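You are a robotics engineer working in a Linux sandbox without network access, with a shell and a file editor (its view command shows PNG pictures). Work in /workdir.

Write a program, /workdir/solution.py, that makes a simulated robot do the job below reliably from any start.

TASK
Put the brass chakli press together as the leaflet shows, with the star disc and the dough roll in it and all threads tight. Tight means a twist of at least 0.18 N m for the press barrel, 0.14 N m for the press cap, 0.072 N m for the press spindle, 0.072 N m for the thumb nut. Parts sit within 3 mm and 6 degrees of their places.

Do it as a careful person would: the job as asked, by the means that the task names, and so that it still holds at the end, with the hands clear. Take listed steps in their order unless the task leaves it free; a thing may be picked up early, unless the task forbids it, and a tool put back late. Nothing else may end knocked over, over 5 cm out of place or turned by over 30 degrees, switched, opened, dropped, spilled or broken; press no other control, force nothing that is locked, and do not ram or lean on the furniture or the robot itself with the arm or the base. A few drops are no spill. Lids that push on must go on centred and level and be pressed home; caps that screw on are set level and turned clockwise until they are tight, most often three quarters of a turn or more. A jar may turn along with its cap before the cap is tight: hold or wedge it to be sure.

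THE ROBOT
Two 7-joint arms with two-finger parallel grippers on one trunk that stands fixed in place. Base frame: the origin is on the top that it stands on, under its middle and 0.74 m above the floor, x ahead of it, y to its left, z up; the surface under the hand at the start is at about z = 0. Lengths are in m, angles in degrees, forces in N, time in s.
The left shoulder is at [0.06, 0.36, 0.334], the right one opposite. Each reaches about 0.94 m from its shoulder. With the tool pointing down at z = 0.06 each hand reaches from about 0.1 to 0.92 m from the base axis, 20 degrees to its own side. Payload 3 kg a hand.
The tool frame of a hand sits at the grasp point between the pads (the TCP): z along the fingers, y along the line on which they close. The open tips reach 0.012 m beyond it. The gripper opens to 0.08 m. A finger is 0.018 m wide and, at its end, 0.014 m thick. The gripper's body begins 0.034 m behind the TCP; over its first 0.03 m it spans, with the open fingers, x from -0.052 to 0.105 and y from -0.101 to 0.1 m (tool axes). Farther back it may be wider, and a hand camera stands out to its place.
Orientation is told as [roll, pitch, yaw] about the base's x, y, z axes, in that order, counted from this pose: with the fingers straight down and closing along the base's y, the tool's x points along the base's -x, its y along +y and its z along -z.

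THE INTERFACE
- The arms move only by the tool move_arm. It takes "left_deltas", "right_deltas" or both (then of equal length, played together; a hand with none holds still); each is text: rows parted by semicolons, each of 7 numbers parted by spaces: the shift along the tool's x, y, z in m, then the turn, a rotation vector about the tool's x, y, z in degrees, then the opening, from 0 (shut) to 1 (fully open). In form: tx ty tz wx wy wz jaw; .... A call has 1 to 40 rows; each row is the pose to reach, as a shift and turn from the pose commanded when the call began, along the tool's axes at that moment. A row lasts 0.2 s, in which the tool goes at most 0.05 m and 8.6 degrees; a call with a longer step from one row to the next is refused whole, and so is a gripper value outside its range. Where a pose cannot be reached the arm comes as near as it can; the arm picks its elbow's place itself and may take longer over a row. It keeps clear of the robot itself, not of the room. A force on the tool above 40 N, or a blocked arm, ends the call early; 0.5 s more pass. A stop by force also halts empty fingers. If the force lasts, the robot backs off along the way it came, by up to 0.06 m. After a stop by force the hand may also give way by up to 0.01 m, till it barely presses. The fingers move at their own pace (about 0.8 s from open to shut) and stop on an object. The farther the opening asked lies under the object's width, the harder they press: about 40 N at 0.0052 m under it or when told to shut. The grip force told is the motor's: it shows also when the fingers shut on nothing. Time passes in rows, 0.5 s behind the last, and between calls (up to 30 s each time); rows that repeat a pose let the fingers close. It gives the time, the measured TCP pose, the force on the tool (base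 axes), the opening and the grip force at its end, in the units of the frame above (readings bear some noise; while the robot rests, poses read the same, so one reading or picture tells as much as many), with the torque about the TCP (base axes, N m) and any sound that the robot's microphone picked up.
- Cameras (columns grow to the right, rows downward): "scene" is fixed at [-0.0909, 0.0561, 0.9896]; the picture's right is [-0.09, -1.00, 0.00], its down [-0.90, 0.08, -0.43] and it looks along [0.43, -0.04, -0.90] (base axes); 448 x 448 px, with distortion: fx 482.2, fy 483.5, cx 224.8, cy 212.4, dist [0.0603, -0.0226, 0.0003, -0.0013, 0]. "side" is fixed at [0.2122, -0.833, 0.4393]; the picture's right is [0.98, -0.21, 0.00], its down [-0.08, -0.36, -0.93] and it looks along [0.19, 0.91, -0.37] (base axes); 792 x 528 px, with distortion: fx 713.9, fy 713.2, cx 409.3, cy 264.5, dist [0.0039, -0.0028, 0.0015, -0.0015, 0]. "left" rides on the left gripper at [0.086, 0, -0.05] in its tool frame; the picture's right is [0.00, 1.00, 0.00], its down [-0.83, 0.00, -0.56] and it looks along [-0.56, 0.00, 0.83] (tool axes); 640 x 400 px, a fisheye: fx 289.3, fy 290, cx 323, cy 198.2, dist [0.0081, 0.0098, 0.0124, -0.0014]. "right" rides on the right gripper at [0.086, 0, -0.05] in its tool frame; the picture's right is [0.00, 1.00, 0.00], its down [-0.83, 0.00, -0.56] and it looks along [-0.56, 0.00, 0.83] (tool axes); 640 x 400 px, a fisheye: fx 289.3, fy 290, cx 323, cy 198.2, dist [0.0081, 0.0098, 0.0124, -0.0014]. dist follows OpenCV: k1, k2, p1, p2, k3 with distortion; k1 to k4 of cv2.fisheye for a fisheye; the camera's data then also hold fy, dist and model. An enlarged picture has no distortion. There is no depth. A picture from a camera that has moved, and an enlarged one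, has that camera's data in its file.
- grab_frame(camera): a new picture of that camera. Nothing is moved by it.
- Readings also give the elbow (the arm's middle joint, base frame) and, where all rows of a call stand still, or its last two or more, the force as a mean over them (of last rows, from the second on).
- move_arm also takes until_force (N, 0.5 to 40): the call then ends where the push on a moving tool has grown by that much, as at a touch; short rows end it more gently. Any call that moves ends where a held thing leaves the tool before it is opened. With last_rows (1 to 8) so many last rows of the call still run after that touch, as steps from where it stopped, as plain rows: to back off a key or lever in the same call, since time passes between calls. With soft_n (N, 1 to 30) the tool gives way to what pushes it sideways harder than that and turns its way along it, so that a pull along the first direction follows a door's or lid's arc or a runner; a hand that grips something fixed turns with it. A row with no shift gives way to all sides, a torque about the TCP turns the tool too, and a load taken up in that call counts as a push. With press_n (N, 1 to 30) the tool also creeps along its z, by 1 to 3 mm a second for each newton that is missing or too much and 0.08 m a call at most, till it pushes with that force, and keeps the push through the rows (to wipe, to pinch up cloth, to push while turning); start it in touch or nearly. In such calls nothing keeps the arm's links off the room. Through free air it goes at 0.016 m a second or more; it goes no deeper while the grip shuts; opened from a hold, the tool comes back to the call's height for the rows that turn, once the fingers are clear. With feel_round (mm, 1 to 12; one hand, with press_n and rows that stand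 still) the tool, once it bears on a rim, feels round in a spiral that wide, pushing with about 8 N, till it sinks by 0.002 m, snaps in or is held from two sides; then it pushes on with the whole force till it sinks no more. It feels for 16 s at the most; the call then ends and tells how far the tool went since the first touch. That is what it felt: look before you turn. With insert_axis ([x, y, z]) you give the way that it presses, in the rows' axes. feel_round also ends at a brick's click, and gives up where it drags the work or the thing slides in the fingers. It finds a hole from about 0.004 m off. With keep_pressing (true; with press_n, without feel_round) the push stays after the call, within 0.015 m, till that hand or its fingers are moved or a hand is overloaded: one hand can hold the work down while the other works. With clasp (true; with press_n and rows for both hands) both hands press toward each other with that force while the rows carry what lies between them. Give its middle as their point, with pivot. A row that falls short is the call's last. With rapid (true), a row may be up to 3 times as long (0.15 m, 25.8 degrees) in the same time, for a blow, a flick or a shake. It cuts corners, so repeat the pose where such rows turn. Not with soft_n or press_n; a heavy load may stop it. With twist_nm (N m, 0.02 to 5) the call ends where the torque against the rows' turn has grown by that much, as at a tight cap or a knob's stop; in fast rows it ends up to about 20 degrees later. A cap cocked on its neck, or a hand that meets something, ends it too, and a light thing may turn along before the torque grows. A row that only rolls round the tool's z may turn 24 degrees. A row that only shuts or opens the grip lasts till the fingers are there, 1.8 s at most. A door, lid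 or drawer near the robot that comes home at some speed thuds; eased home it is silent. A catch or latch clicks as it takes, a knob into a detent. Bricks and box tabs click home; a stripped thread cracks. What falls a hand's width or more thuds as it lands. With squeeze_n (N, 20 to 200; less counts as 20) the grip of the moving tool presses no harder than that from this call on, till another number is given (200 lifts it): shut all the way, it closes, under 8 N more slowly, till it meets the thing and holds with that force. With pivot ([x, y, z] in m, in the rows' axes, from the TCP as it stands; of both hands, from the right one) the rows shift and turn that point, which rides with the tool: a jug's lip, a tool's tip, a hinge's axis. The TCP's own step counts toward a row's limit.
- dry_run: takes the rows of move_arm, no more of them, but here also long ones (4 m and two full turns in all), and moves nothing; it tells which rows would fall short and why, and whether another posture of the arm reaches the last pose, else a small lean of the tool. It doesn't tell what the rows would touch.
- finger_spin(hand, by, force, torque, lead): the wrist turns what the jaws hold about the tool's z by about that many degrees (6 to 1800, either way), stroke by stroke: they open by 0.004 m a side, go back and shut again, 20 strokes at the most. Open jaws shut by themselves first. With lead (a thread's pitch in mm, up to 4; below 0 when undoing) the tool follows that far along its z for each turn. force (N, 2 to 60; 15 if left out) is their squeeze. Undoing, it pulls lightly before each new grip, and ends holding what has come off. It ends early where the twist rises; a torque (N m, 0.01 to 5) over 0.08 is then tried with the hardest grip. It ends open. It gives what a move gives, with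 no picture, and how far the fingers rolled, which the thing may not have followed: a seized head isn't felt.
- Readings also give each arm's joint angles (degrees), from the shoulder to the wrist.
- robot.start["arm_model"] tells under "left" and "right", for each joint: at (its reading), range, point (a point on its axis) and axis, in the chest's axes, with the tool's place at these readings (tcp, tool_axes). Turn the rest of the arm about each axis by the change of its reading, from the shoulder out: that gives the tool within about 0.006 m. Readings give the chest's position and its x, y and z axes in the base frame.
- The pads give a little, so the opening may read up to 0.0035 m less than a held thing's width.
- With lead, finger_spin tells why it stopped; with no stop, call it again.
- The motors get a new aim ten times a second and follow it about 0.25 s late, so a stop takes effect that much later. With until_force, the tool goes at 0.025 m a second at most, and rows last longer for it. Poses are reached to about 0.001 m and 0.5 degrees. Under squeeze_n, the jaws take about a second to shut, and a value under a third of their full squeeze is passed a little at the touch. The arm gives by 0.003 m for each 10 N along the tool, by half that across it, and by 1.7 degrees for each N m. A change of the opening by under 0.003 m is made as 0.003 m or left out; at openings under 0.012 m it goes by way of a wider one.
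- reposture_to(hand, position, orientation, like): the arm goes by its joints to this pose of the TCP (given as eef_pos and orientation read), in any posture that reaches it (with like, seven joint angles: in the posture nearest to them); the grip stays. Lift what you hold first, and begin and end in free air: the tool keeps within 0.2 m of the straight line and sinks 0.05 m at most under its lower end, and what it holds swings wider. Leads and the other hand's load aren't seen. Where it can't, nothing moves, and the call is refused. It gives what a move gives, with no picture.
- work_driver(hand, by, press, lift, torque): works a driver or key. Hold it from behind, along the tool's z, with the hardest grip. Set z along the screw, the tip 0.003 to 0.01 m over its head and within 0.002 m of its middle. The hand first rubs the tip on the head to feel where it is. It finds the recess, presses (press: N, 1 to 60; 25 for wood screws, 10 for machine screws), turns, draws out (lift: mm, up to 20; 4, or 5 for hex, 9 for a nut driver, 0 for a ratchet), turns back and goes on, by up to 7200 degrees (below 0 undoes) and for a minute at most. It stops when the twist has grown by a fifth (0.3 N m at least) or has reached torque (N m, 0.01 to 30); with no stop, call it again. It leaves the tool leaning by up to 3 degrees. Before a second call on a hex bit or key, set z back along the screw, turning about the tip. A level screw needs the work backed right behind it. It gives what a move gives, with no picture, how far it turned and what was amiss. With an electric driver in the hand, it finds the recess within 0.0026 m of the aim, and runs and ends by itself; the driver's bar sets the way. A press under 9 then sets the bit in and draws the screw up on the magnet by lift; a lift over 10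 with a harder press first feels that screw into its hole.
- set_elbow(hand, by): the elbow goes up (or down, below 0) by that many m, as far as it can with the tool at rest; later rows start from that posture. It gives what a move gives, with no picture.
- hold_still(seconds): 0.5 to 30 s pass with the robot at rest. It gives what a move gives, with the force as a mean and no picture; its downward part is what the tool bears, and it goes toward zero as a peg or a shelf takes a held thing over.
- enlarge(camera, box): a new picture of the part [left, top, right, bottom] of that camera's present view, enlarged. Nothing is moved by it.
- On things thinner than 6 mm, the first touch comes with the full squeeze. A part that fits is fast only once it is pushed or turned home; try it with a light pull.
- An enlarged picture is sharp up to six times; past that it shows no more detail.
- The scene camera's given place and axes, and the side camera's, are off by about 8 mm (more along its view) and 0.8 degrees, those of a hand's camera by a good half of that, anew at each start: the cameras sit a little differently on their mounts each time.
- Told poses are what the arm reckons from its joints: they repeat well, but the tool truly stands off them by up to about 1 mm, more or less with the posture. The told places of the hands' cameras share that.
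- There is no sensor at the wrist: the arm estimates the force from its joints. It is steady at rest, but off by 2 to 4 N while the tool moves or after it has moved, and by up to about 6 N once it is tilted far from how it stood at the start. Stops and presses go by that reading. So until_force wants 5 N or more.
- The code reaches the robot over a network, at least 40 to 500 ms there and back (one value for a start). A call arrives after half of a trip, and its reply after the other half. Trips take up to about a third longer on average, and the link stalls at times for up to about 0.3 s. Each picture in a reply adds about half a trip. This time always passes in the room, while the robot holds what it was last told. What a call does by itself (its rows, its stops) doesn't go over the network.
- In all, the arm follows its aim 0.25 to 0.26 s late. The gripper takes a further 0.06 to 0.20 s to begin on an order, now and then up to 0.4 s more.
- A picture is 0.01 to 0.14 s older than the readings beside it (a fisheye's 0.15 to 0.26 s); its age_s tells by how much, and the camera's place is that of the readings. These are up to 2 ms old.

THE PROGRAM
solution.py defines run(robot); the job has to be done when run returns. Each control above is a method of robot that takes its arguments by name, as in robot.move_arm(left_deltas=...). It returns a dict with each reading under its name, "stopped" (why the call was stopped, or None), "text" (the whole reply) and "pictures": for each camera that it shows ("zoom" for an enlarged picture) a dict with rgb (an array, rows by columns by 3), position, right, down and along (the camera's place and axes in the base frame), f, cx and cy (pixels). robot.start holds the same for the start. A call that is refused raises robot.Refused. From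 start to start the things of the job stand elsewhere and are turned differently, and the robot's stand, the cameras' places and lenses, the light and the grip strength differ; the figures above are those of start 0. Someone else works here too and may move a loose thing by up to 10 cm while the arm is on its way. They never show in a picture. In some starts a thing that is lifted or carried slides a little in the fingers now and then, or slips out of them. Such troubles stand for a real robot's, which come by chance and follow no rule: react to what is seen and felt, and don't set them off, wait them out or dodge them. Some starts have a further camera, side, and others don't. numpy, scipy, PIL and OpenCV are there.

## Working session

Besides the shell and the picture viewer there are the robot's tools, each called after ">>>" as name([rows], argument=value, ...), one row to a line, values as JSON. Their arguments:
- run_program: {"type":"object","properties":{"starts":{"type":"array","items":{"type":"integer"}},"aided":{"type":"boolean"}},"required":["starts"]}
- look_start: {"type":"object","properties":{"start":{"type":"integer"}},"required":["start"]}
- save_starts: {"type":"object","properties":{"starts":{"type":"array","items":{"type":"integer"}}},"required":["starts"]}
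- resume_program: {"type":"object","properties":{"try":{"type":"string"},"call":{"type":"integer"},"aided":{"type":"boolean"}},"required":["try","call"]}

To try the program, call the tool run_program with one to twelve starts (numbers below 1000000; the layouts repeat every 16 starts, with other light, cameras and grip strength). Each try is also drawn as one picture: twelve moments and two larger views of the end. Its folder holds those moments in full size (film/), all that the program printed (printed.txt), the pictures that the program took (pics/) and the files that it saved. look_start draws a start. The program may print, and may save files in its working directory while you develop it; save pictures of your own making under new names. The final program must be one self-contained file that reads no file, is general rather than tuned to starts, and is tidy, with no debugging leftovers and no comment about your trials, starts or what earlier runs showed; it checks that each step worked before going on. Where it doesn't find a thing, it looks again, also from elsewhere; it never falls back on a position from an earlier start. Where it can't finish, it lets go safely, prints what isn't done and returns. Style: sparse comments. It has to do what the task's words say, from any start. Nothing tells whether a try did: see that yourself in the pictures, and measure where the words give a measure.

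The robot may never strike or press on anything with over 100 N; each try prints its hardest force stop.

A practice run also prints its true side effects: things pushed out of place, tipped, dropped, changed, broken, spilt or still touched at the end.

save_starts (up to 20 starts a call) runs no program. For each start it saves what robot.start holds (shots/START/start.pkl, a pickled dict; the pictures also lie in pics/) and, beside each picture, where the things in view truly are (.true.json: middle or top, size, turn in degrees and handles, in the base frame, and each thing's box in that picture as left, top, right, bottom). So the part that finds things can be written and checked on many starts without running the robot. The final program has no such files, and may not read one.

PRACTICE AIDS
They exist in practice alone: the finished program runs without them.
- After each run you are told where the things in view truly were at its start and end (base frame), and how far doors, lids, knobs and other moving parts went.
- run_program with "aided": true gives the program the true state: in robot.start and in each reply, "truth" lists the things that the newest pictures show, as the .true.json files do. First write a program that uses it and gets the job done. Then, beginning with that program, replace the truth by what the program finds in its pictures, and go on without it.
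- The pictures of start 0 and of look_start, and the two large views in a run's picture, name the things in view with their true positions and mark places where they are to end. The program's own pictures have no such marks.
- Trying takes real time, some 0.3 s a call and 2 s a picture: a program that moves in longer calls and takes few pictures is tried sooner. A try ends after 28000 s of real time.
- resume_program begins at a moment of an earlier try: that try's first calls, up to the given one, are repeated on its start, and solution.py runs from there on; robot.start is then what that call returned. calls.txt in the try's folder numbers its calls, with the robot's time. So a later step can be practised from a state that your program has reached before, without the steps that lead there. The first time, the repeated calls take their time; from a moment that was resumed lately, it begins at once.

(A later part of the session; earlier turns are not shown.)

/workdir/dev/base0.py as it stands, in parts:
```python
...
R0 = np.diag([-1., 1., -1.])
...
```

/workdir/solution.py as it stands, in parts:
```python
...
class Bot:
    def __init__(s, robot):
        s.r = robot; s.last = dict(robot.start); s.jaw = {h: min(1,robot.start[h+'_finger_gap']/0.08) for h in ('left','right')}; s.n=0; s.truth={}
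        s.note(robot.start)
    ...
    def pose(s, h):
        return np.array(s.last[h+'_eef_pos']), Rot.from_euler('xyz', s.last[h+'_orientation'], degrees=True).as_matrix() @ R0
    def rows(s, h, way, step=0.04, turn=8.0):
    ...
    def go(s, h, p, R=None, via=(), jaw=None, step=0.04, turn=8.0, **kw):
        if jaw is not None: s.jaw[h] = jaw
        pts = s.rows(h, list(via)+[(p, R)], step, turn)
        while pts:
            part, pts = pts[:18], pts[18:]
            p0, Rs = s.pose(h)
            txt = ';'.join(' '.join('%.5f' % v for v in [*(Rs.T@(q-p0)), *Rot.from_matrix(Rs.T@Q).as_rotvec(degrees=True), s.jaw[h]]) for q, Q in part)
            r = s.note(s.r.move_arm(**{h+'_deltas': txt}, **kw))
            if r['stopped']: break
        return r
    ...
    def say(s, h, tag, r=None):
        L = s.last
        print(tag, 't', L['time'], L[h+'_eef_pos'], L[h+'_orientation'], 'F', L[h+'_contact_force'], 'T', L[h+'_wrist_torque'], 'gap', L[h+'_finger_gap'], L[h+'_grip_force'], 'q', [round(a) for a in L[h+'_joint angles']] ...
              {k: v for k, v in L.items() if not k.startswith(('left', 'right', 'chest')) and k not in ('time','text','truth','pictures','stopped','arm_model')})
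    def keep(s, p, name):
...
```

View /workdir/dev/v1.png

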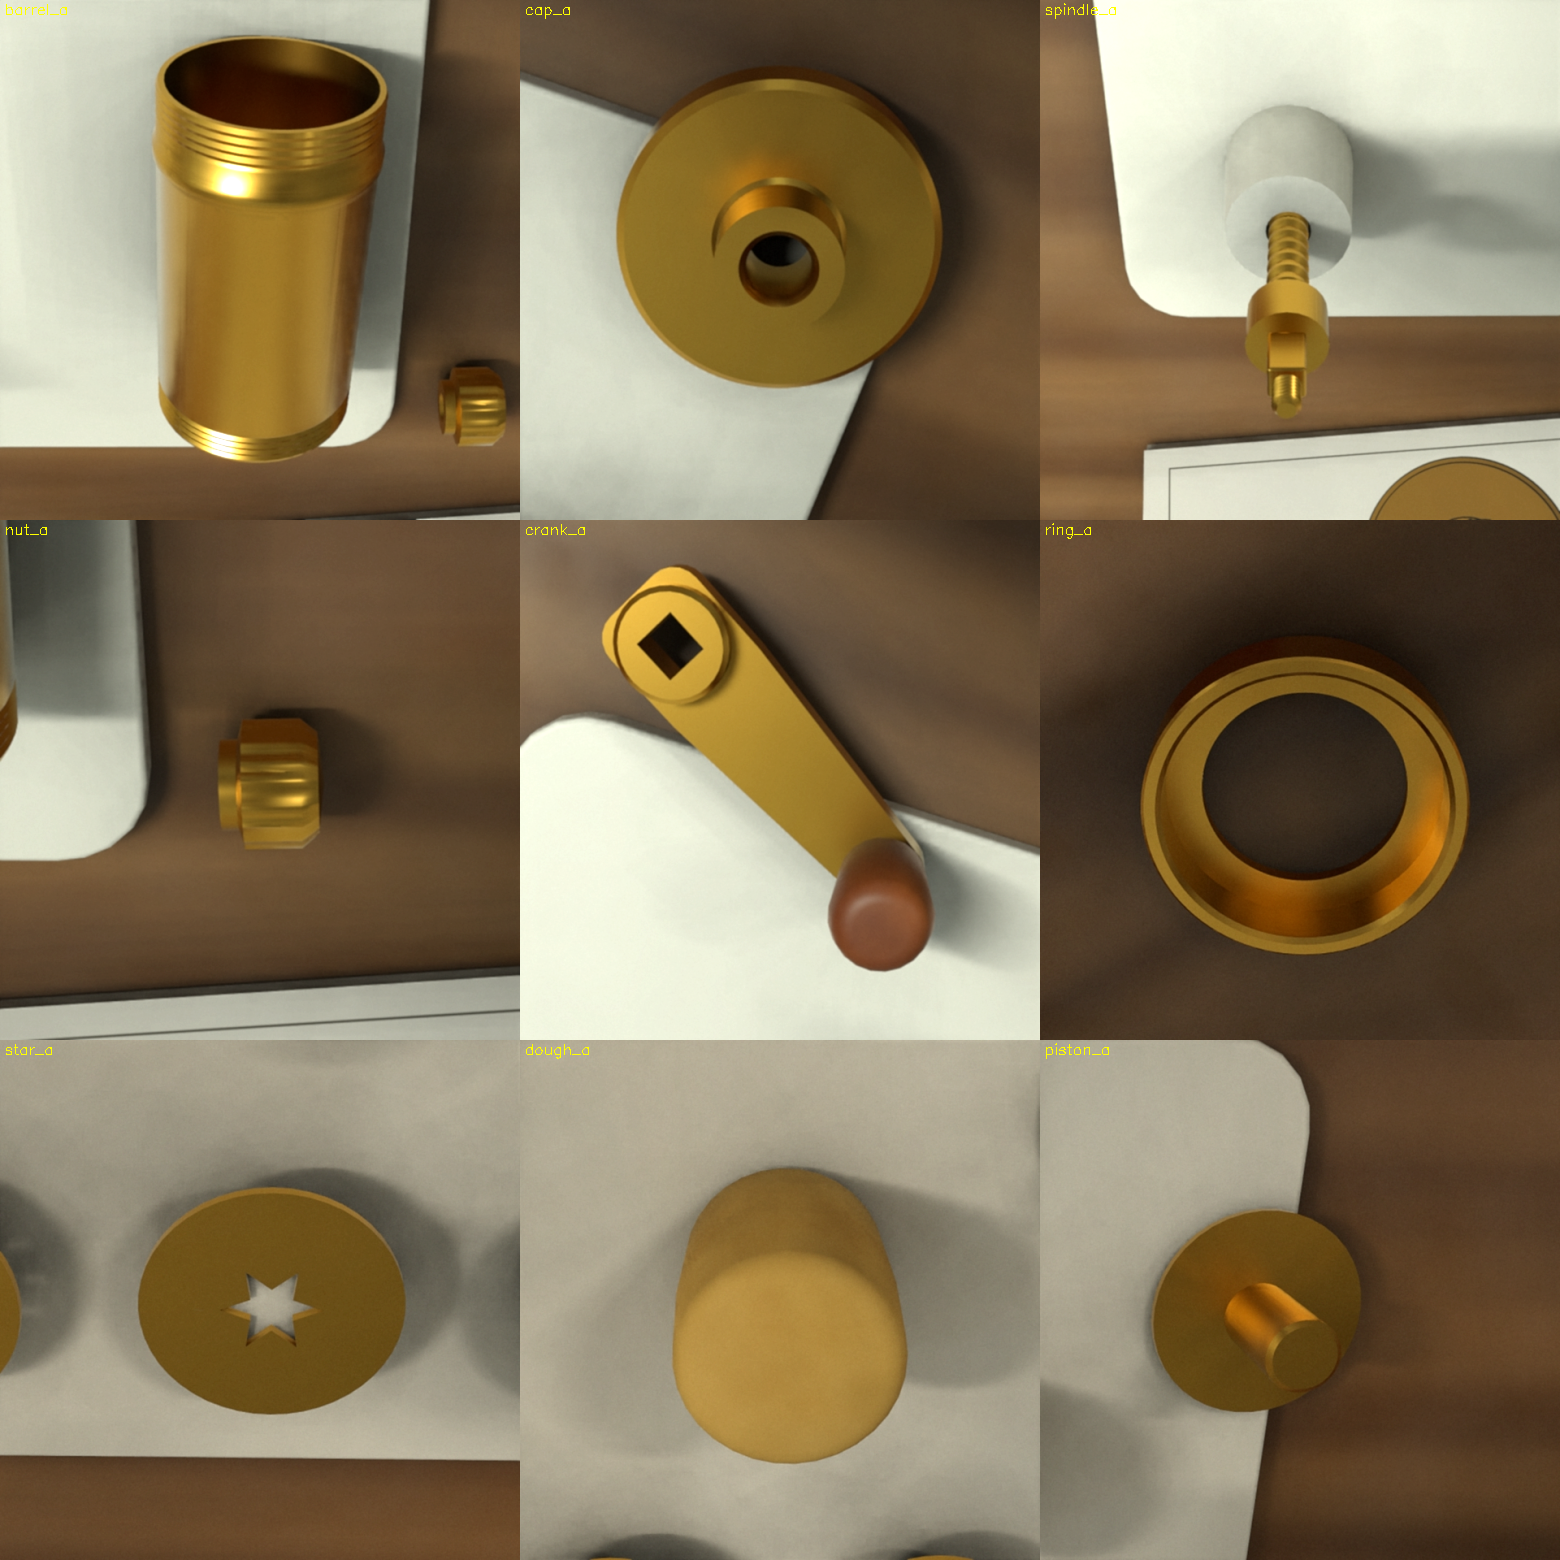

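View /workdir/dev/v.png

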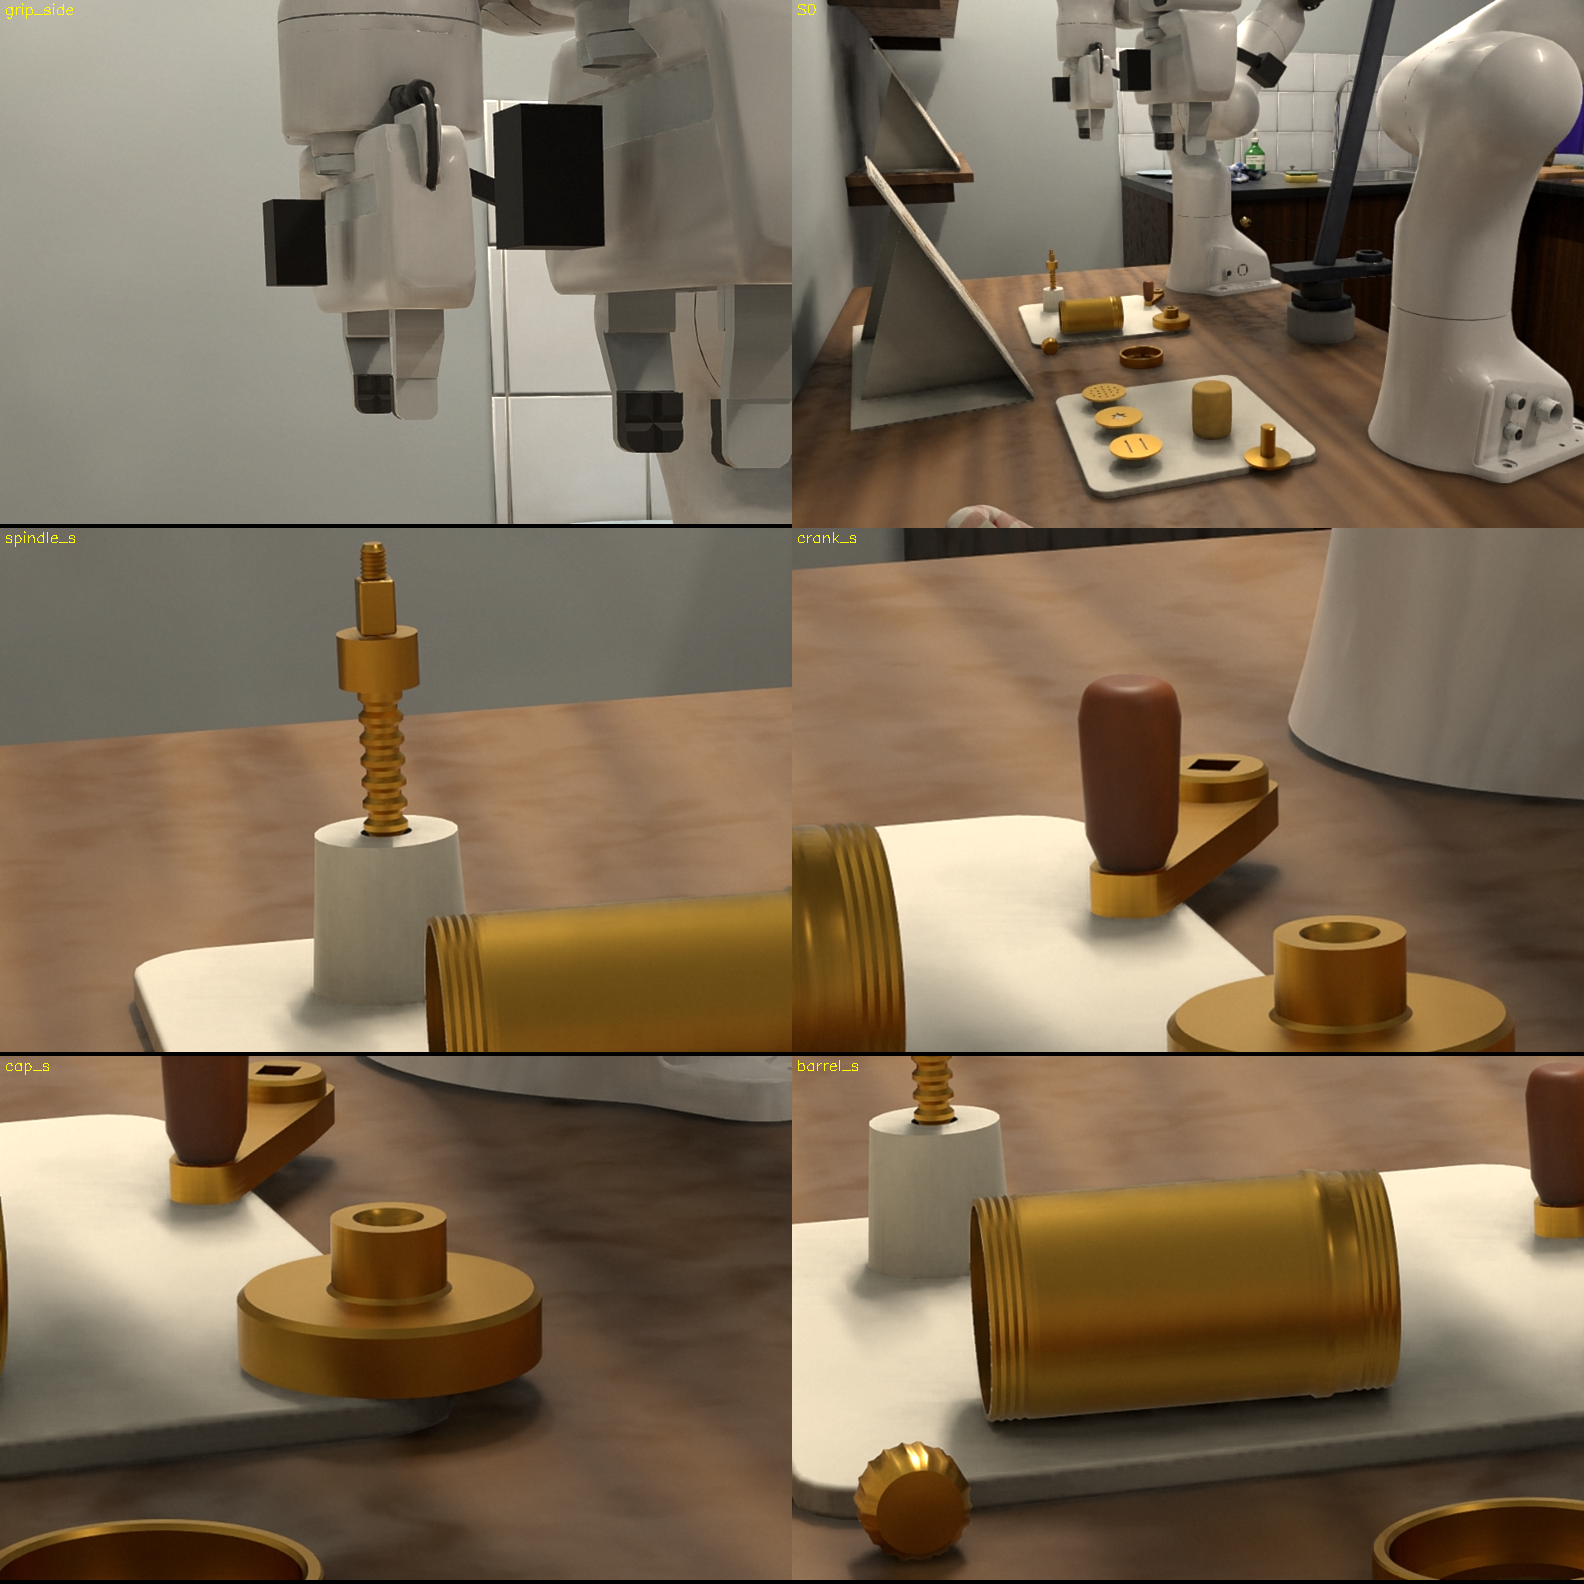

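```bash
cd /workdir; cat > dev/t1.py <<'EOF'
import pickle, numpy as np, cv2
exec(open('/workdir/dev/base0.py').read())
p=pickle.load(open('runs/003_start4/grip_side.pkl','rb'))
print(p['position'], p['f'])
im=cv2.resize(np.clip(p['rgb'][:,:,::-1]*1.5,0,255).astype(np.uint8),None,fx=2,fy=2,interpolation=cv2.INTER_CUBIC)
def proj(P):
    d=P-p['position']; return 2*np.c_[p['cx']+p['f']*(d@p['right'])/(d@p['along']), p['cy']+p['f']*(d@p['down'])/(d@p['along'])]+0.5
def box(h,lo,hi,col,off):
    t=np.array(p['state'][h+'_eef_pos']); 
    C=np.array([[x,y,z] for x in (lo[0],hi[0]) for y in (lo[1],hi[1]) for z in (lo[2],hi[2])])
    uv=proj(t+off+C@R0.T)
    for i in range(8):
        for b in (1,2,4):
            if not i&b: cv2.line(im,tuple(map(int,uv[i])),tuple(map(int,uv[i|b])),col,1,cv2.LINE_AA)
import sys
for h,off in (('right',np.array([float(a) for a in sys.argv[1:4]])),):
    box(h,[-.009,.04,-.008],[.009,.054,.012],(0,255,0),off)
    box(h,[-.009,-.054,-.008],[.009,-.04,.012],(0,255,0),off)
    box(h,[-.0316,-.101,-.1],[.0316,.1,-.034],(0,0,255),off)
    box(h,[-.052,-.012,-.08],[-.03,.012,-.042],(255,0,0),off)
    box(h,[.07,-.021,-.1],[.105,.021,-.042],(255,255,0),off)
cv2.imwrite('dev/v.png',im[:950,400:1500])
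EOF
python3 dev/t1.py 0 0 0
```

```text
[0.5076 0.9131 0.3212] 2453.1
```

View /workdir/dev/v.png

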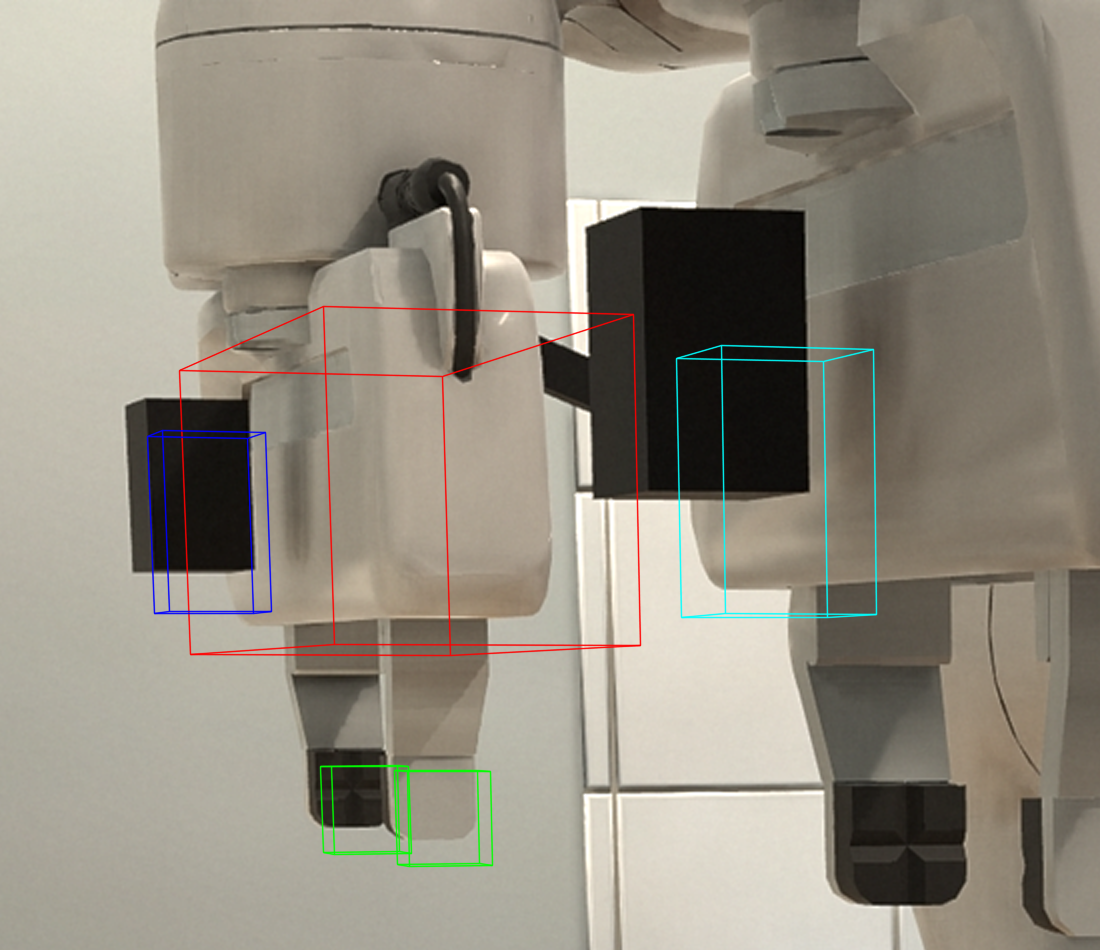

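```bash
mkdir -p /workdir/src; cd /workdir; cat > src/a_geom.py <<'EOF'
"""Puts the brass chakli press together with two arms and their wrist cameras."""
import itertools
from dataclasses import dataclass, field, replace

import cv2
import numpy as np
from scipy.spatial.transform import Rotation

MM = 0.001
EX, EY, EZ = np.eye(3)
HANDS = ("left", "right")
TOOL_DOWN = np.diag([-1.0, 1.0, -1.0])


class Trouble(Exception):
    """A step went wrong in a way that a new look and a new attempt may mend."""


# ---------------------------------------------------------------- geometry

def unit(v):
    v = np.asarray(v, float)
    return v / np.maximum(np.linalg.norm(v, axis=-1, keepdims=True), 1e-12)


def norm(v):
    return np.linalg.norm(v, axis=-1)


def pose(position=(0, 0, 0), axes=np.eye(3)):
    t = np.eye(4)
    t[:3, :3], t[:3, 3] = axes, position
    return t


def turn(axis, degrees):
    return pose(axes=Rotation.from_rotvec(unit(axis) * np.radians(degrees)).as_matrix())


def shift(x=0.0, y=0.0, z=0.0):
    return pose((x, y, z))


def twist(six):
    return pose(six[:3], Rotation.from_rotvec(six[3:]).as_matrix())


def inverse(t):
    return pose(-t[:3, :3].T @ t[:3, 3], t[:3, :3].T)


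def apply(t, points):
    return np.asarray(points) @ t[:3, :3].T + t[:3, 3]


def angle(a, b):
    return np.degrees(np.arccos(np.clip(np.sum(unit(a) * unit(b), axis=-1), -1, 1)))


def rotvec(axes):
    return Rotation.from_matrix(axes).as_rotvec()


def frame(position, z, x_hint=EX):
    z = unit(z)
    y = np.cross(z, x_hint)
    y = unit(y if norm(y) > 1e-3 else np.cross(z, EY + 0.3 * EZ))
    return pose(position, np.column_stack([np.cross(y, z), y, z]))


def blend(a, b, share):
    axes = a[:3, :3] @ Rotation.from_rotvec(share * rotvec(a[:3, :3].T @ b[:3, :3])).as_matrix()
    return pose(a[:3, 3] + share * (b[:3, 3] - a[:3, 3]), axes)


def pointing_down(position, yaw):
    return pose(position) @ turn(EZ, yaw) @ pose(axes=TOOL_DOWN)


def heading(t):
    return np.degrees(np.arctan2(t[1, 0], t[0, 0]))


def lean(t):
    return angle(t[:3, 2], EZ)


def wrap(degrees, period=360.0):
    return (degrees + period / 2) % period - period / 2
EOF
cat > src/b_arm.py <<'EOF'


# ---------------------------------------------------------------- the arm

class Kinematics:
    """One arm, from the model that the robot tells. Works on stacks of postures (degrees)."""

    def __init__(self, model, chest):
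        self.zero = np.array(model["at"])
        self.low, self.high = np.array(model["range"]).T
        self.axes = unit(np.array(model["axis"]) @ chest[:3, :3].T)
        self.points = apply(chest, model["point"])
        tool_axes = Rotation.from_matrix(np.array(model["tool_axes"]).T).as_matrix()
        self.tool = chest @ pose(model["tcp"], tool_axes)
        self.cross = np.array([np.cross(np.eye(3), a) for a in self.axes])
        self.shoulder = self.points[1]
        self.easy = np.array([0.0, 0.0, 0.0, 125.0, 0.0, 55.0, -45.0])
        self.weights = np.array([0.5, 0.6, 1.0, 0.3, 1.0, 0.6, 0.15])
        self.link_of, self.centres, self.radii = self._link_balls()

    def _link_balls(self):
        shoulder, upper, elbow, wrist = self.points[1:5]
        forearm = self.axes[4] * np.sign(self.axes[4] @ (wrist - elbow))
        balls = [(2, shoulder + s * (upper - shoulder), 0.065) for s in (0.4, 0.7, 1.0)]
        balls += [(3, elbow + s * self.axes[3], 0.06) for s in (-0.05, 0.05)]
        balls += [(4, wrist - s * forearm, 0.06) for s in (0.38, 0.3, 0.22)]
        balls += [(4, wrist - s * forearm + d * self.axes[5], 0.05)
                  for s in (0.14, 0.07, 0.0) for d in (-0.07, 0.0, 0.07)]
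        balls += [(5, apply(self.tool, (0, 0, -z)), 0.05) for z in (0.145, 0.19, 0.24)]
        balls += [(5, (wrist + apply(self.tool, (0, 0, -0.207))) / 2, 0.055)]
        return tuple(np.array(column) for column in zip(*balls))

    def links(self, q):
        moved, out = np.tile(np.eye(4), (len(q), 1, 1)), []
        for k, a in enumerate(np.radians(q - self.zero).T):
            r = (np.eye(3) + np.sin(a)[:, None, None] * self.cross[k]
                 + (1 - np.cos(a))[:, None, None] * (self.cross[k] @ self.cross[k]))
            step = np.zeros_like(moved)
            step[:, :3, :3], step[:, :3, 3], step[:, 3, 3] = r, self.points[k] - r @ self.points[k], 1
            moved = moved @ step
            out.append(moved)
        return np.stack(out, axis=1)

    def forward(self, q):
        return self.links(np.atleast_2d(q))[:, 6] @ self.tool

    def balls(self, q):
        links = self.links(np.atleast_2d(q))[:, self.link_of]
        return np.einsum("nkij,kj->nki", links[..., :3, :3], self.centres) + links[..., :3, 3]

    def margin(self, q):
        return np.minimum(q - self.low, self.high - q)

    def strain(self, q):
        near_limit = np.maximum(0, 1 - self.margin(q) / 25)
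        return np.sum(self.weights * ((q - self.easy) / 90) ** 2 + 4 * near_limit ** 2, axis=-1)

    def solve(self, goals, q, relax=0.0, rounds=12):
        """Damped least squares; with relax the spare freedom is used to ease the posture."""
        q = np.array(q, float)
        for k in range(rounds + 1):
            links = self.links(q)
            tool = links[:, 6] @ self.tool
            miss = np.hstack([goals[:, :3, 3] - tool[:, :3, 3],
                              0.3 * rotvec(goals[:, :3, :3] @ tool[:, :3, :3].transpose(0, 2, 1))])
            if k == rounds:
                return q, norm(miss) < 0.5 * MM
            axes = np.einsum("nkij,kj->nki", links[..., :3, :3], self.axes)
            points = np.einsum("nkij,kj->nki", links[..., :3, :3], self.points) + links[..., :3, 3]
            jac = np.concatenate([np.cross(axes, tool[:, None, :3, 3] - points), 0.3 * axes], axis=2)
            pull = np.zeros_like(q)
            if relax and k < rounds - 5:
                slope = (2 * self.weights * (q - self.easy) / 90 ** 2
                         + 8 / 25 * np.maximum(0, 1 - (self.high - q) / 25)
                         - 8 / 25 * np.maximum(0, 1 - (q - self.low) / 25))
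                pull = -relax * np.clip(8 * slope, -0.12, 0.12)
            miss = miss - np.einsum("nki,nk->ni", jac, pull)
            gram = jac.transpose(0, 2, 1) @ jac + 2e-4 * np.eye(6)
            step = pull + (jac @ np.linalg.solve(gram, miss[..., None]))[..., 0]
            step /= np.maximum(1, np.abs(step).max(axis=1, keepdims=True) / 0.45)
            q = np.clip(q + np.degrees(step), self.low + 1, self.high - 1)

    def postures(self, goals):
        """For each goal several postures (goal, choice, joint) and their strain, inf where it fails."""
        goals = np.asarray(goals)
        toward = goals[:, :3, 3] - 0.15 * goals[:, :3, 2] - self.shoulder
        bearing = np.degrees(np.arctan2(toward[:, 1], toward[:, 0])) * np.sign(self.axes[0, 2])
        kinds = [(0, 0, 0, 0), (-50, -30, 60, 50), (50, -30, -60, -50), (20, 20, -20, 90), (-20, 20, 20, -90)]
        seeds = np.tile(self.easy, (len(goals), len(kinds), 1))
        seeds[:, :, [0, 1, 2, 4]] = kinds
        seeds[:, :, 0] += bearing[:, None]
        seeds, goals = seeds.reshape(-1, 7), np.repeat(goals, len(kinds), axis=0)
        for rounds in (6, 34):
            local = self.forward(seeds)[:, :3, :3].transpose(0, 2, 1) @ goals[:, :3, :3]
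            roll = np.degrees(np.arctan2(local[:, 1, 0] - local[:, 0, 1], local[:, 0, 0] + local[:, 1, 1]))
            seeds[:, 6] = self.easy[6] + wrap(seeds[:, 6] + roll * self.roll_sign - self.easy[6])
            seeds, reached = self.solve(goals, seeds, 1.0, rounds)
        strain = np.where(reached & (self.margin(seeds).min(axis=1) > 3), self.strain(seeds), np.inf)
        return seeds.reshape(-1, len(kinds), 7), strain.reshape(-1, len(kinds))

    @property
    def roll_sign(self):
        return np.sign(self.axes[6] @ self.tool[:3, 2])
EOF
cat > dev/t2.py <<'EOF'
import pickle,time
exec(open('/workdir/src/a_geom.py').read()); exec(open('/workdir/src/b_arm.py').read())
np.set_printoptions(precision=4,suppress=True,linewidth=200)
d=pickle.load(open('shots/4/start.pkl','rb'))
ch=pose(d['chest position'],np.array(d['chest axes']).T)
K={h:Kinematics(d['arm_model'][h],ch) for h in HANDS}
import glob
for f in sorted(glob.glob('runs/003_start4/*_a.pkl'))[:4]:
    s=pickle.load(open(f,'rb'))['state']
    for h in HANDS: print(h, K[h].forward(np.array(s[h+'_joint angles']))[0,:3,3]-s[h+'_eef_pos'], end=' ')
    print()
for h in HANDS:
  for p in [(0.285,0.03,0.02),(0.285,0.03,0.2),(0.235,-0.02,0.2),(0.176,-0.249,0.02),(0.136,-0.126,0.02),(0.139,0.222,0.03),(0.277,0.426,0.02),(0.24,-0.316,0.02),(0.36,-0.25,0.1)]:
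    G=np.array([pointing_down(p,y) for y in range(0,360,45)])
    t=time.time(); q,s=K[h].postures(G); b=s.argmin(1); i=s.min(1).argmin()
    print(h,p,np.round(s.min(1),1), np.round(q[i,b[i]]), round(time.time()-t,2))
EOF
python3 dev/t2.py
```

```text
left [0.0001 0.0001 0.0001] right [0.0001 0.0003 0.0001] 
left [ 0.0001 -0.0001  0.0001] right [-0.0001 -0.0001 -0.0003] 
left [0.0001 0.0003 0.0001] right [ 0.0004 -0.0005 -0.0004] 
left [-0.      0.0002 -0.0001] right [ 0.0001  0.0006 -0.    ] 
left (0.285, 0.03, 0.02) [0.7 0.9 0.9 0.7 0.6 0.5 0.5 0.6] [ 41.  21.   9. 152. -26.   7. -60.] 0.02
left (0.285, 0.03, 0.2) [0.6 0.8 inf 0.7 0.6 0.5 0.4 0.5] [ 40. -13.  17. 155.   6.  38. -39.] 0.02
left (0.235, -0.02, 0.2) [0.5 1.2 3.8 0.5 0.4 0.3 0.3 0.3] [ 45. -10.  21. 152.   6.  38. -29.] 0.02
left (0.176, -0.249, 0.02) [0.8 3.4 0.8 0.7 0.5 0.5 0.5 0.7] [ 68.  42.  11. 109. -15.  31. -46.] 0.02
left (0.136, -0.126, 0.02) [0.9 3.2 0.8 0.6 0.5 0.5 0.6 0.7] [ 68.  29.  10. 136. -18.  17. -41.] 0.02
left (0.139, 0.222, 0.03) [6.  6.1 6.4 6.8 inf inf 6.2 6.1] [  25.   13.   12.  170. -138.    4. -185.] 0.02
left (0.277, 0.426, 0.02) [3.6 3.5 3.5 3.5 3.5 3.4 3.5 3.6] [ -43.   17.    5.  164. -115.    2.  -58.] 0.02
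left (0.24, -0.316, 0.02) [0.9 3.6 0.9 0.7 0.6 0.6 0.6 0.7] [ 67.  52.  10.  88. -12.  41. -53.] 0.02
left (0.36, -0.25, 0.1) [0.6 1.9 1.4 0.6 0.4 0.4 0.4 0.5] [ 54.  40.  11.  96. -10.  45. -65.] 0.02
right (0.285, 0.03, 0.02) [0.6 0.5 0.4 0.4 0.5 0.6 0.8 0.9] [ 50.  25.   7. 144. -15.  12. -64.] 0.02
right (0.285, 0.03, 0.2) [0.4 0.3 0.2 0.2 0.3 0.5 inf 1. ] [ 40.  -5.  20. 146.   3.  39. -32.] 0.02
right (0.235, -0.02, 0.2) [0.9 0.8 0.8 0.8 0.9 1.  inf 1.2] [ 43. -17.  22. 158.  10.  38. -34.] 0.02
right (0.176, -0.249, 0.02) [5.7 5.8 6.  inf 7.2 5.6 5.6 5.7] [  -6.   17.   23.  171. -134.    9.  -74.] 0.02
right (0.136, -0.126, 0.02) [3.2 3.3 3.3 3.3 3.2 3.2 3.3 3.3] [  26.   18.   24.  165. -102.    7.  -30.] 0.02
right (0.139, 0.222, 0.03) [0.8 0.7 0.5 0.5 0.5 0.6 0.8 3.2] [ 69.  37.  12. 117. -16.  28. -42.] 0.02
right (0.277, 0.426, 0.02) [inf inf inf inf inf inf inf inf] [74. 81.  2. 32. -2. 67. 75.] 0.02
right (0.24, -0.316, 0.02) [4.7 4.9 4.8 4.7 4.6 4.6 4.6 4.6] [ 45.  16. -10. 166. 133.   4.  -8.] 0.02
right (0.36, -0.25, 0.1) [3.2 3.2 3.2 3.3 3.4 5.7 4.3 3.4] [ 14.  -6.   7. 170.   2.  15. -26.] 0.02
```

```bash
cd /workdir; cat > src/c_hand.py <<'EOF'


LENS = pose((0.086, 0, -0.05), np.column_stack([EY, unit((-0.8275, 0, -0.5615)), unit((-0.5615, 0, 0.8275))]))
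FULL_GAP = 0.08


@dataclass
class View:
    """An undistorted picture with the camera's told place; hand holds the mount's correction."""
    rgb: np.ndarray
    told: np.ndarray
    f: float
    centre: np.ndarray
    hand: "Hand"
    tool: np.ndarray
    gap: float
    shades: np.ndarray
    maps: dict = field(default_factory=dict)

    @property
    def camera(self):
        return self.told @ self.hand.mount

    def project(self, points, camera=None):
        local = apply(inverse(self.camera if camera is None else camera), points)
        return self.centre + self.f * local[..., :2] / np.maximum(local[..., 2:], 1e-4)

    def inside(self, pixels, border=0):
        size = np.array(self.rgb.shape[1::-1])
        return np.all((pixels >= border) & (pixels <= size - 1 - border), axis=-1)


class Hand:
    """One arm with its gripper and camera. All hands share the newest readings."""

    def __init__(self, robot, name, readings):
        self.robot, self.name, self.readings = robot, name, readings
        start = robot.start
        chest = pose(start["chest position"], np.array(start["chest axes"]).T)
        self.arm = Kinematics(start["arm_model"][name], chest)
        self.lens = {key: start["pictures"][name][key] for key in ("f", "cx", "cy")}
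        self.picture_size = np.array(start["pictures"][name]["rgb"].shape[1::-1])
        self.mount = np.eye(4)
        self.opening = min(FULL_GAP, self.gap)
        self.load = None
        self.other = None

    def read(self, key):
        return np.array(self.readings[f"{self.name}_{key}"], float)

    @property
    def tool(self):
        axes = Rotation.from_euler("xyz", self.read("orientation"), degrees=True).as_matrix()
        return pose(self.read("eef_pos"), axes @ TOOL_DOWN)

    @property
    def joints(self):
        return self.read("joint angles")

    @property
    def gap(self):
        return float(self.read("finger_gap"))

    @property
    def force(self):
        return self.read("contact_force")

    @property
    def roll_torque(self):
        return float(self.read("wrist_torque") @ self.tool[:3, 2])

    def call(self, control, **arguments):
        try:
            reply = getattr(self.robot, control)(**arguments)
        except self.robot.Refused as refusal:
            raise Trouble(f"{control} was refused: {refusal}") from refusal
        if "time" in reply:
            self.readings.update(reply)
        return reply

    def text(self, steps):
        rows = [(*t[:3, 3], *np.degrees(rotvec(t[:3, :3])), self.opening / FULL_GAP) for t in steps]
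        return {f"{self.name}_deltas": "; ".join(" ".join(f"{v:.5f}" for v in row) for row in rows)}

    def rows(self, steps, **options):
        """Runs steps given in the tool's own frame; tells why they were stopped, if they were."""
        return self.call("move_arm", **self.text(steps), **options)["stopped"]

    def step(self, change, pace=0.025, spin=7.0, **options):
        degrees = np.degrees(norm(rotvec(change[:3, :3])))
        count = int(np.clip(np.ceil(max(norm(change[:3, 3]) / pace, degrees / spin)), 1, 40))
        return self.rows([blend(np.eye(4), change, k / count) for k in range(1, count + 1)], **options)

    def move(self, goal, **options):
        return self.step(inverse(self.tool) @ goal, **options)

    def settle(self, goal, within=0.25 * MM):
        for _ in range(4):
            miss = inverse(self.tool) @ goal
            if max(norm(miss[:3, 3]), 0.08 * norm(rotvec(miss[:3, :3]))) < within:
                break
            self.rows([miss, miss, miss])

    def rest(self, seconds=0.5):
        self.call("hold_still", seconds=seconds)

    def jaws(self, opening, squeeze=200):
        self.opening = float(np.clip(opening, 0, FULL_GAP))
        self.rows([np.eye(4)], squeeze_n=squeeze)

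    def repose(self, joints):
        goal = self.arm.forward(joints)[0]
        angles = Rotation.from_matrix(goal[:3, :3] @ TOOL_DOWN).as_euler("xyz", degrees=True)
        reply = self.call("reposture_to", hand=self.name, position=goal[:3, 3].tolist(),
                          orientation=angles.tolist(), like=np.asarray(joints).tolist())
        if reply["stopped"]:
            raise Trouble(f"the {self.name} arm was stopped: {reply['stopped']}")

    def look(self, point=None, radius=None):
        """Takes an enlarged picture round a point, or a wide one."""
        middle, half = np.array([self.lens["cx"], self.lens["cy"]]), self.picture_size[1] / 2
        if point is not None:
            x, y, z = apply(inverse(self.tool @ LENS @ self.mount), point)
            middle = middle + self.lens["f"] * np.arctan2(np.hypot(x, y), z) * unit((x, y))
            half = np.clip(self.lens["f"] * radius / norm((x, y, z)), 45, half)
        middle = np.clip(middle, half, self.picture_size - half)
        box = [int(v) for v in (*(middle - half), *(middle + half))]
        shot = self.call("enlarge", camera=self.name, box=box)["pictures"]["zoom"]
        axes = Rotation.from_matrix(np.column_stack([shot["right"], shot["down"], shot["along"]])).as_matrix()
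        shades = np.vstack([hand.bulk() for hand in (self, self.other)])
        return View(shot["rgb"], pose(shot["position"], axes), shot["f"], np.array([shot["cx"], shot["cy"]]),
                    self, self.tool, self.gap, shades)

    def bulk(self):
        return np.column_stack([self.arm.balls(self.joints)[0], self.arm.radii])
EOF
cat > dev/dbg.py <<'EOF'


# ---- development helpers (not part of the final program)
import pickle, time, os, sys
np.set_printoptions(precision=4, suppress=True, linewidth=220)
TRUTH = {}
CALLS = [0]
VIEWS = [0]
_call = Hand.call
def _logged(self, control, **a):
    CALLS[0] += 1
    try:
        r = _call(self, control, **a)
    except Trouble as e:
        log('   #%d %s REFUSED %s' % (CALLS[0], control, e)); raise
    for t in r.get('truth', []): TRUTH[t['name']] = t
    if control not in ('enlarge', 'dry_run'):
        opts = {k: v for k, v in a.items() if not k.endswith('deltas') and k not in ('hand', 'position', 'orientation', 'like')}
        last = [v.split('; ') for k, v in a.items() if k.endswith('deltas')]
        last = '%d rows to %s' % (len(last[0]), ' '.join('%g' % round(float(x), 4 if i < 3 else 2) for i, x in enumerate(last[0][-1].split()))) if last else ''
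        log('   #%d %s %s %s -> %s' % (CALLS[0], control, last, opts or '', state(self, r)), quiet=True)
    elif control == 'dry_run':
        log('   #%d dry_run %s' % (CALLS[0], r['text']), quiet=True)
    return r
Hand.call = _logged
_STD = ('eef_pos', 'orientation', 'contact_force', 'wrist_torque', 'finger_gap', 'grip_force', 'joint angles', 'elbow', 'mean force')
def state(h, r=None):
    L = h.readings; n = h.name
    extra = {k: v for k, v in (r or {}).items() if not k.endswith(_STD) and not k.startswith('chest') and 'joints allow' not in k and k not in ('time', 'text', 'truth', 'pictures', 'stopped')}
    return '%s t%.1f p%s o%s F%s Tz%.2f gap%.4f g%.0f q%s %s %s' % (n[0], L['time'], L[n+'_eef_pos'], L[n+'_orientation'], L[n+'_contact_force'], h.roll_torque, h.gap, L[n+'_grip_force'], [round(a) for a in L[n+'_joint angles']], ('STOP ' + L['stopped']) if L['stopped'] else '', extra or '')
def log(*a, quiet=True):
    with open('log.txt', 'a') as f: print(*a, file=f)
    if not quiet: print(*a)
_look = Hand.look
def _saved_look(self, *a, **k):
    v = _look(self, *a, **k); VIEWS[0] += 1; v.number = VIEWS[0]
    pickle.dump(dict(rgb=cv2.imencode('.png', v.rgb)[1], told=v.told, f=v.f, centre=v.centre, hand=self.name, mount=self.mount, tool=v.tool, gap=v.gap, shades=v.shades, joints=self.joints, truth=dict(TRUTH), call=CALLS[0]), open('v%03d.pkl' % VIEWS[0], 'wb'))
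    log('   #%d view %d' % (CALLS[0], VIEWS[0]))
    return v
Hand.look = _saved_look
def truth(name):
    return [t for n, t in TRUTH.items() if name in n and 'board' not in n and 'leaflet' not in n][0]
def make_hands(robot):
    for t in robot.start.get('truth', []): TRUTH[t['name']] = t
    readings = dict(robot.start)
    L, R = Hand(robot, 'left', readings), Hand(robot, 'right', readings)
    L.other, R.other = R, L
    return L, R
def best_q(h, T):
    q, s = h.arm.postures([T]); i = s[0].argmin()
    return q[0, i] if np.isfinite(s[0, i]) else None
EOF
cat > dev/e2.py <<'EOF'
def run(robot):
    L, R = make_hands(robot)
    print(os.getcwd(), os.path.exists('/workdir/dev/dbg.py'))
    ring = np.array(truth('ring')['centre'])
    for h, sg in ((L, 1), (R, -1)):
        T = h.tool; T[2, 3] = 0.36; h.move(T)
        q = best_q(h, pointing_down((0.38, sg*0.36, 0.36), 0)); log('want', q); h.repose(q)
    for h, sg in ((L, 1), (R, -1)):
        for z, offs in ((0.22, (0.0, 0.0)), (0.07, (0, 0)), (0.14, (0.03, 0.03))):
            for k, yaw in enumerate((-60, 0, 60, 120) if sg < 0 else (60, 0, -60, -120)):
                T = pointing_down(ring + (*offs, z), yaw)
                if k == 0:
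                    q = best_q(h, T)
                    if q is None: log('no q'); continue
                    log('want', q); h.repose(q)
                else:
                    q[6] += h.arm.roll_sign * 60 * sg; log('want', q)
                    if z == 0.07: h.step(turn(EZ, 60*sg), spin=20)
                    else: h.repose(q)
                h.rest(0.7)
                h.look(ring, 0.045)
        T = h.tool
        for d in (0.0002, 0.0002, 0.0002, -0.0002, -0.0002, -0.0005, -0.0005):
            h.step(shift(d, 0, 0))
        h.settle(T @ shift(0.01, 0.01, 0) @ turn(EX, 1))
        log('goal', (T @ shift(0.01, 0.01, 0))[:3, 3])
        h.step(turn(EZ, -sg*30), spin=5); h.rest(); h.step(turn(EZ, sg*30), spin=5); h.rest()
        q = best_q(h, pointing_down((0.38, sg*0.36, 0.36), 0)); log('want', q); h.repose(q)
EOF
cat > dev/mk.sh <<'EOF'
#!/bin/bash
cd /workdir; cat src/*.py dev/dbg.py "$@" > solution.py; python3 -m py_compile solution.py && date
EOF
chmod +x dev/mk.sh; dev/mk.sh dev/e2.py
```

```text
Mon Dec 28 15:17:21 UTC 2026
```

>>> run_program(starts=[12], aided=true)

```text
start 12: the program ran to its end; ended at 143 s after 108 calls; force stops 0; side effects: none; picture: runs/004_start12/film.png
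truly, at the start (base frame, m): press ring middle [0.285, 0.03, 0.007], turned -90.0 degrees; star disc middle [0.365, 0.245, 0.023], turned -90.0 degrees; dough roll middle [0.279, 0.235, 0.033], turned 11.0 degrees; press piston middle [0.229, 0.332, 0.025], turned -54.0 degrees; press crank middle [0.401, -0.197, 0.03], turned 25.0 degrees; press barrel middle [0.387, -0.121, 0.033], turned 62.0 degrees; press cap middle [0.245, -0.13, 0.022], turned 158.0 degrees; press spindle middle [0.36, -0.25, 0.059], turned 90.0 degrees; thumb nut middle [0.228, -0.23, 0.017], turned -64.0 degrees; chakli press leaflet middle [0.581, 0.002, 0.133], turned -91.0 degrees; sieve disc middle [0.365, 0.175, 0.023], turned -90.0 degrees; white crank board middle [0.305, -0.185, 0.022], turned -90.0 degrees; ribbon disc middle [0.365, 0.315, 0.023], turned -90.0 degrees; white disc board middle [0.305, 0.245, 0.011], turned -90.0 degrees
truly, at the end (base frame, m): press ring middle [0.285, 0.03, 0.007], turned -90.0 degrees; star disc middle [0.365, 0.245, 0.023], turned -90.0 degrees; dough roll middle [0.279, 0.235, 0.033], turned 11.0 degrees; press piston middle [0.229, 0.332, 0.025], turned -54.0 degrees; press crank middle [0.401, -0.197, 0.03], turned 25.0 degrees; press barrel middle [0.387, -0.121, 0.033], turned 62.0 degrees; press cap middle [0.245, -0.13, 0.022], turned 158.0 degrees; press spindle middle [0.36, -0.25, 0.059], turned 90.0 degrees; thumb nut middle [0.228, -0.23, 0.017], turned -64.0 degrees; ribbon disc middle [0.365, 0.315, 0.023], turned -90.0 degrees; white disc board middle [0.305, 0.245, 0.011], turned -90.0 degrees; sieve disc middle [0.365, 0.175, 0.023], turned -90.0 degrees; checked cloth middle [0.521, 0.495, 0.018], its own corners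 [[0.556, 0.396, 0.001], [0.459, 0.438, 0.001], [0.415, 0.445, 0.002], [0.58, 0.636, 0.004]], 29% lying open; white crank board middle [0.305, -0.185, 0.022], turned -90.0 degrees
/workdir/runs/004_start12 True
```

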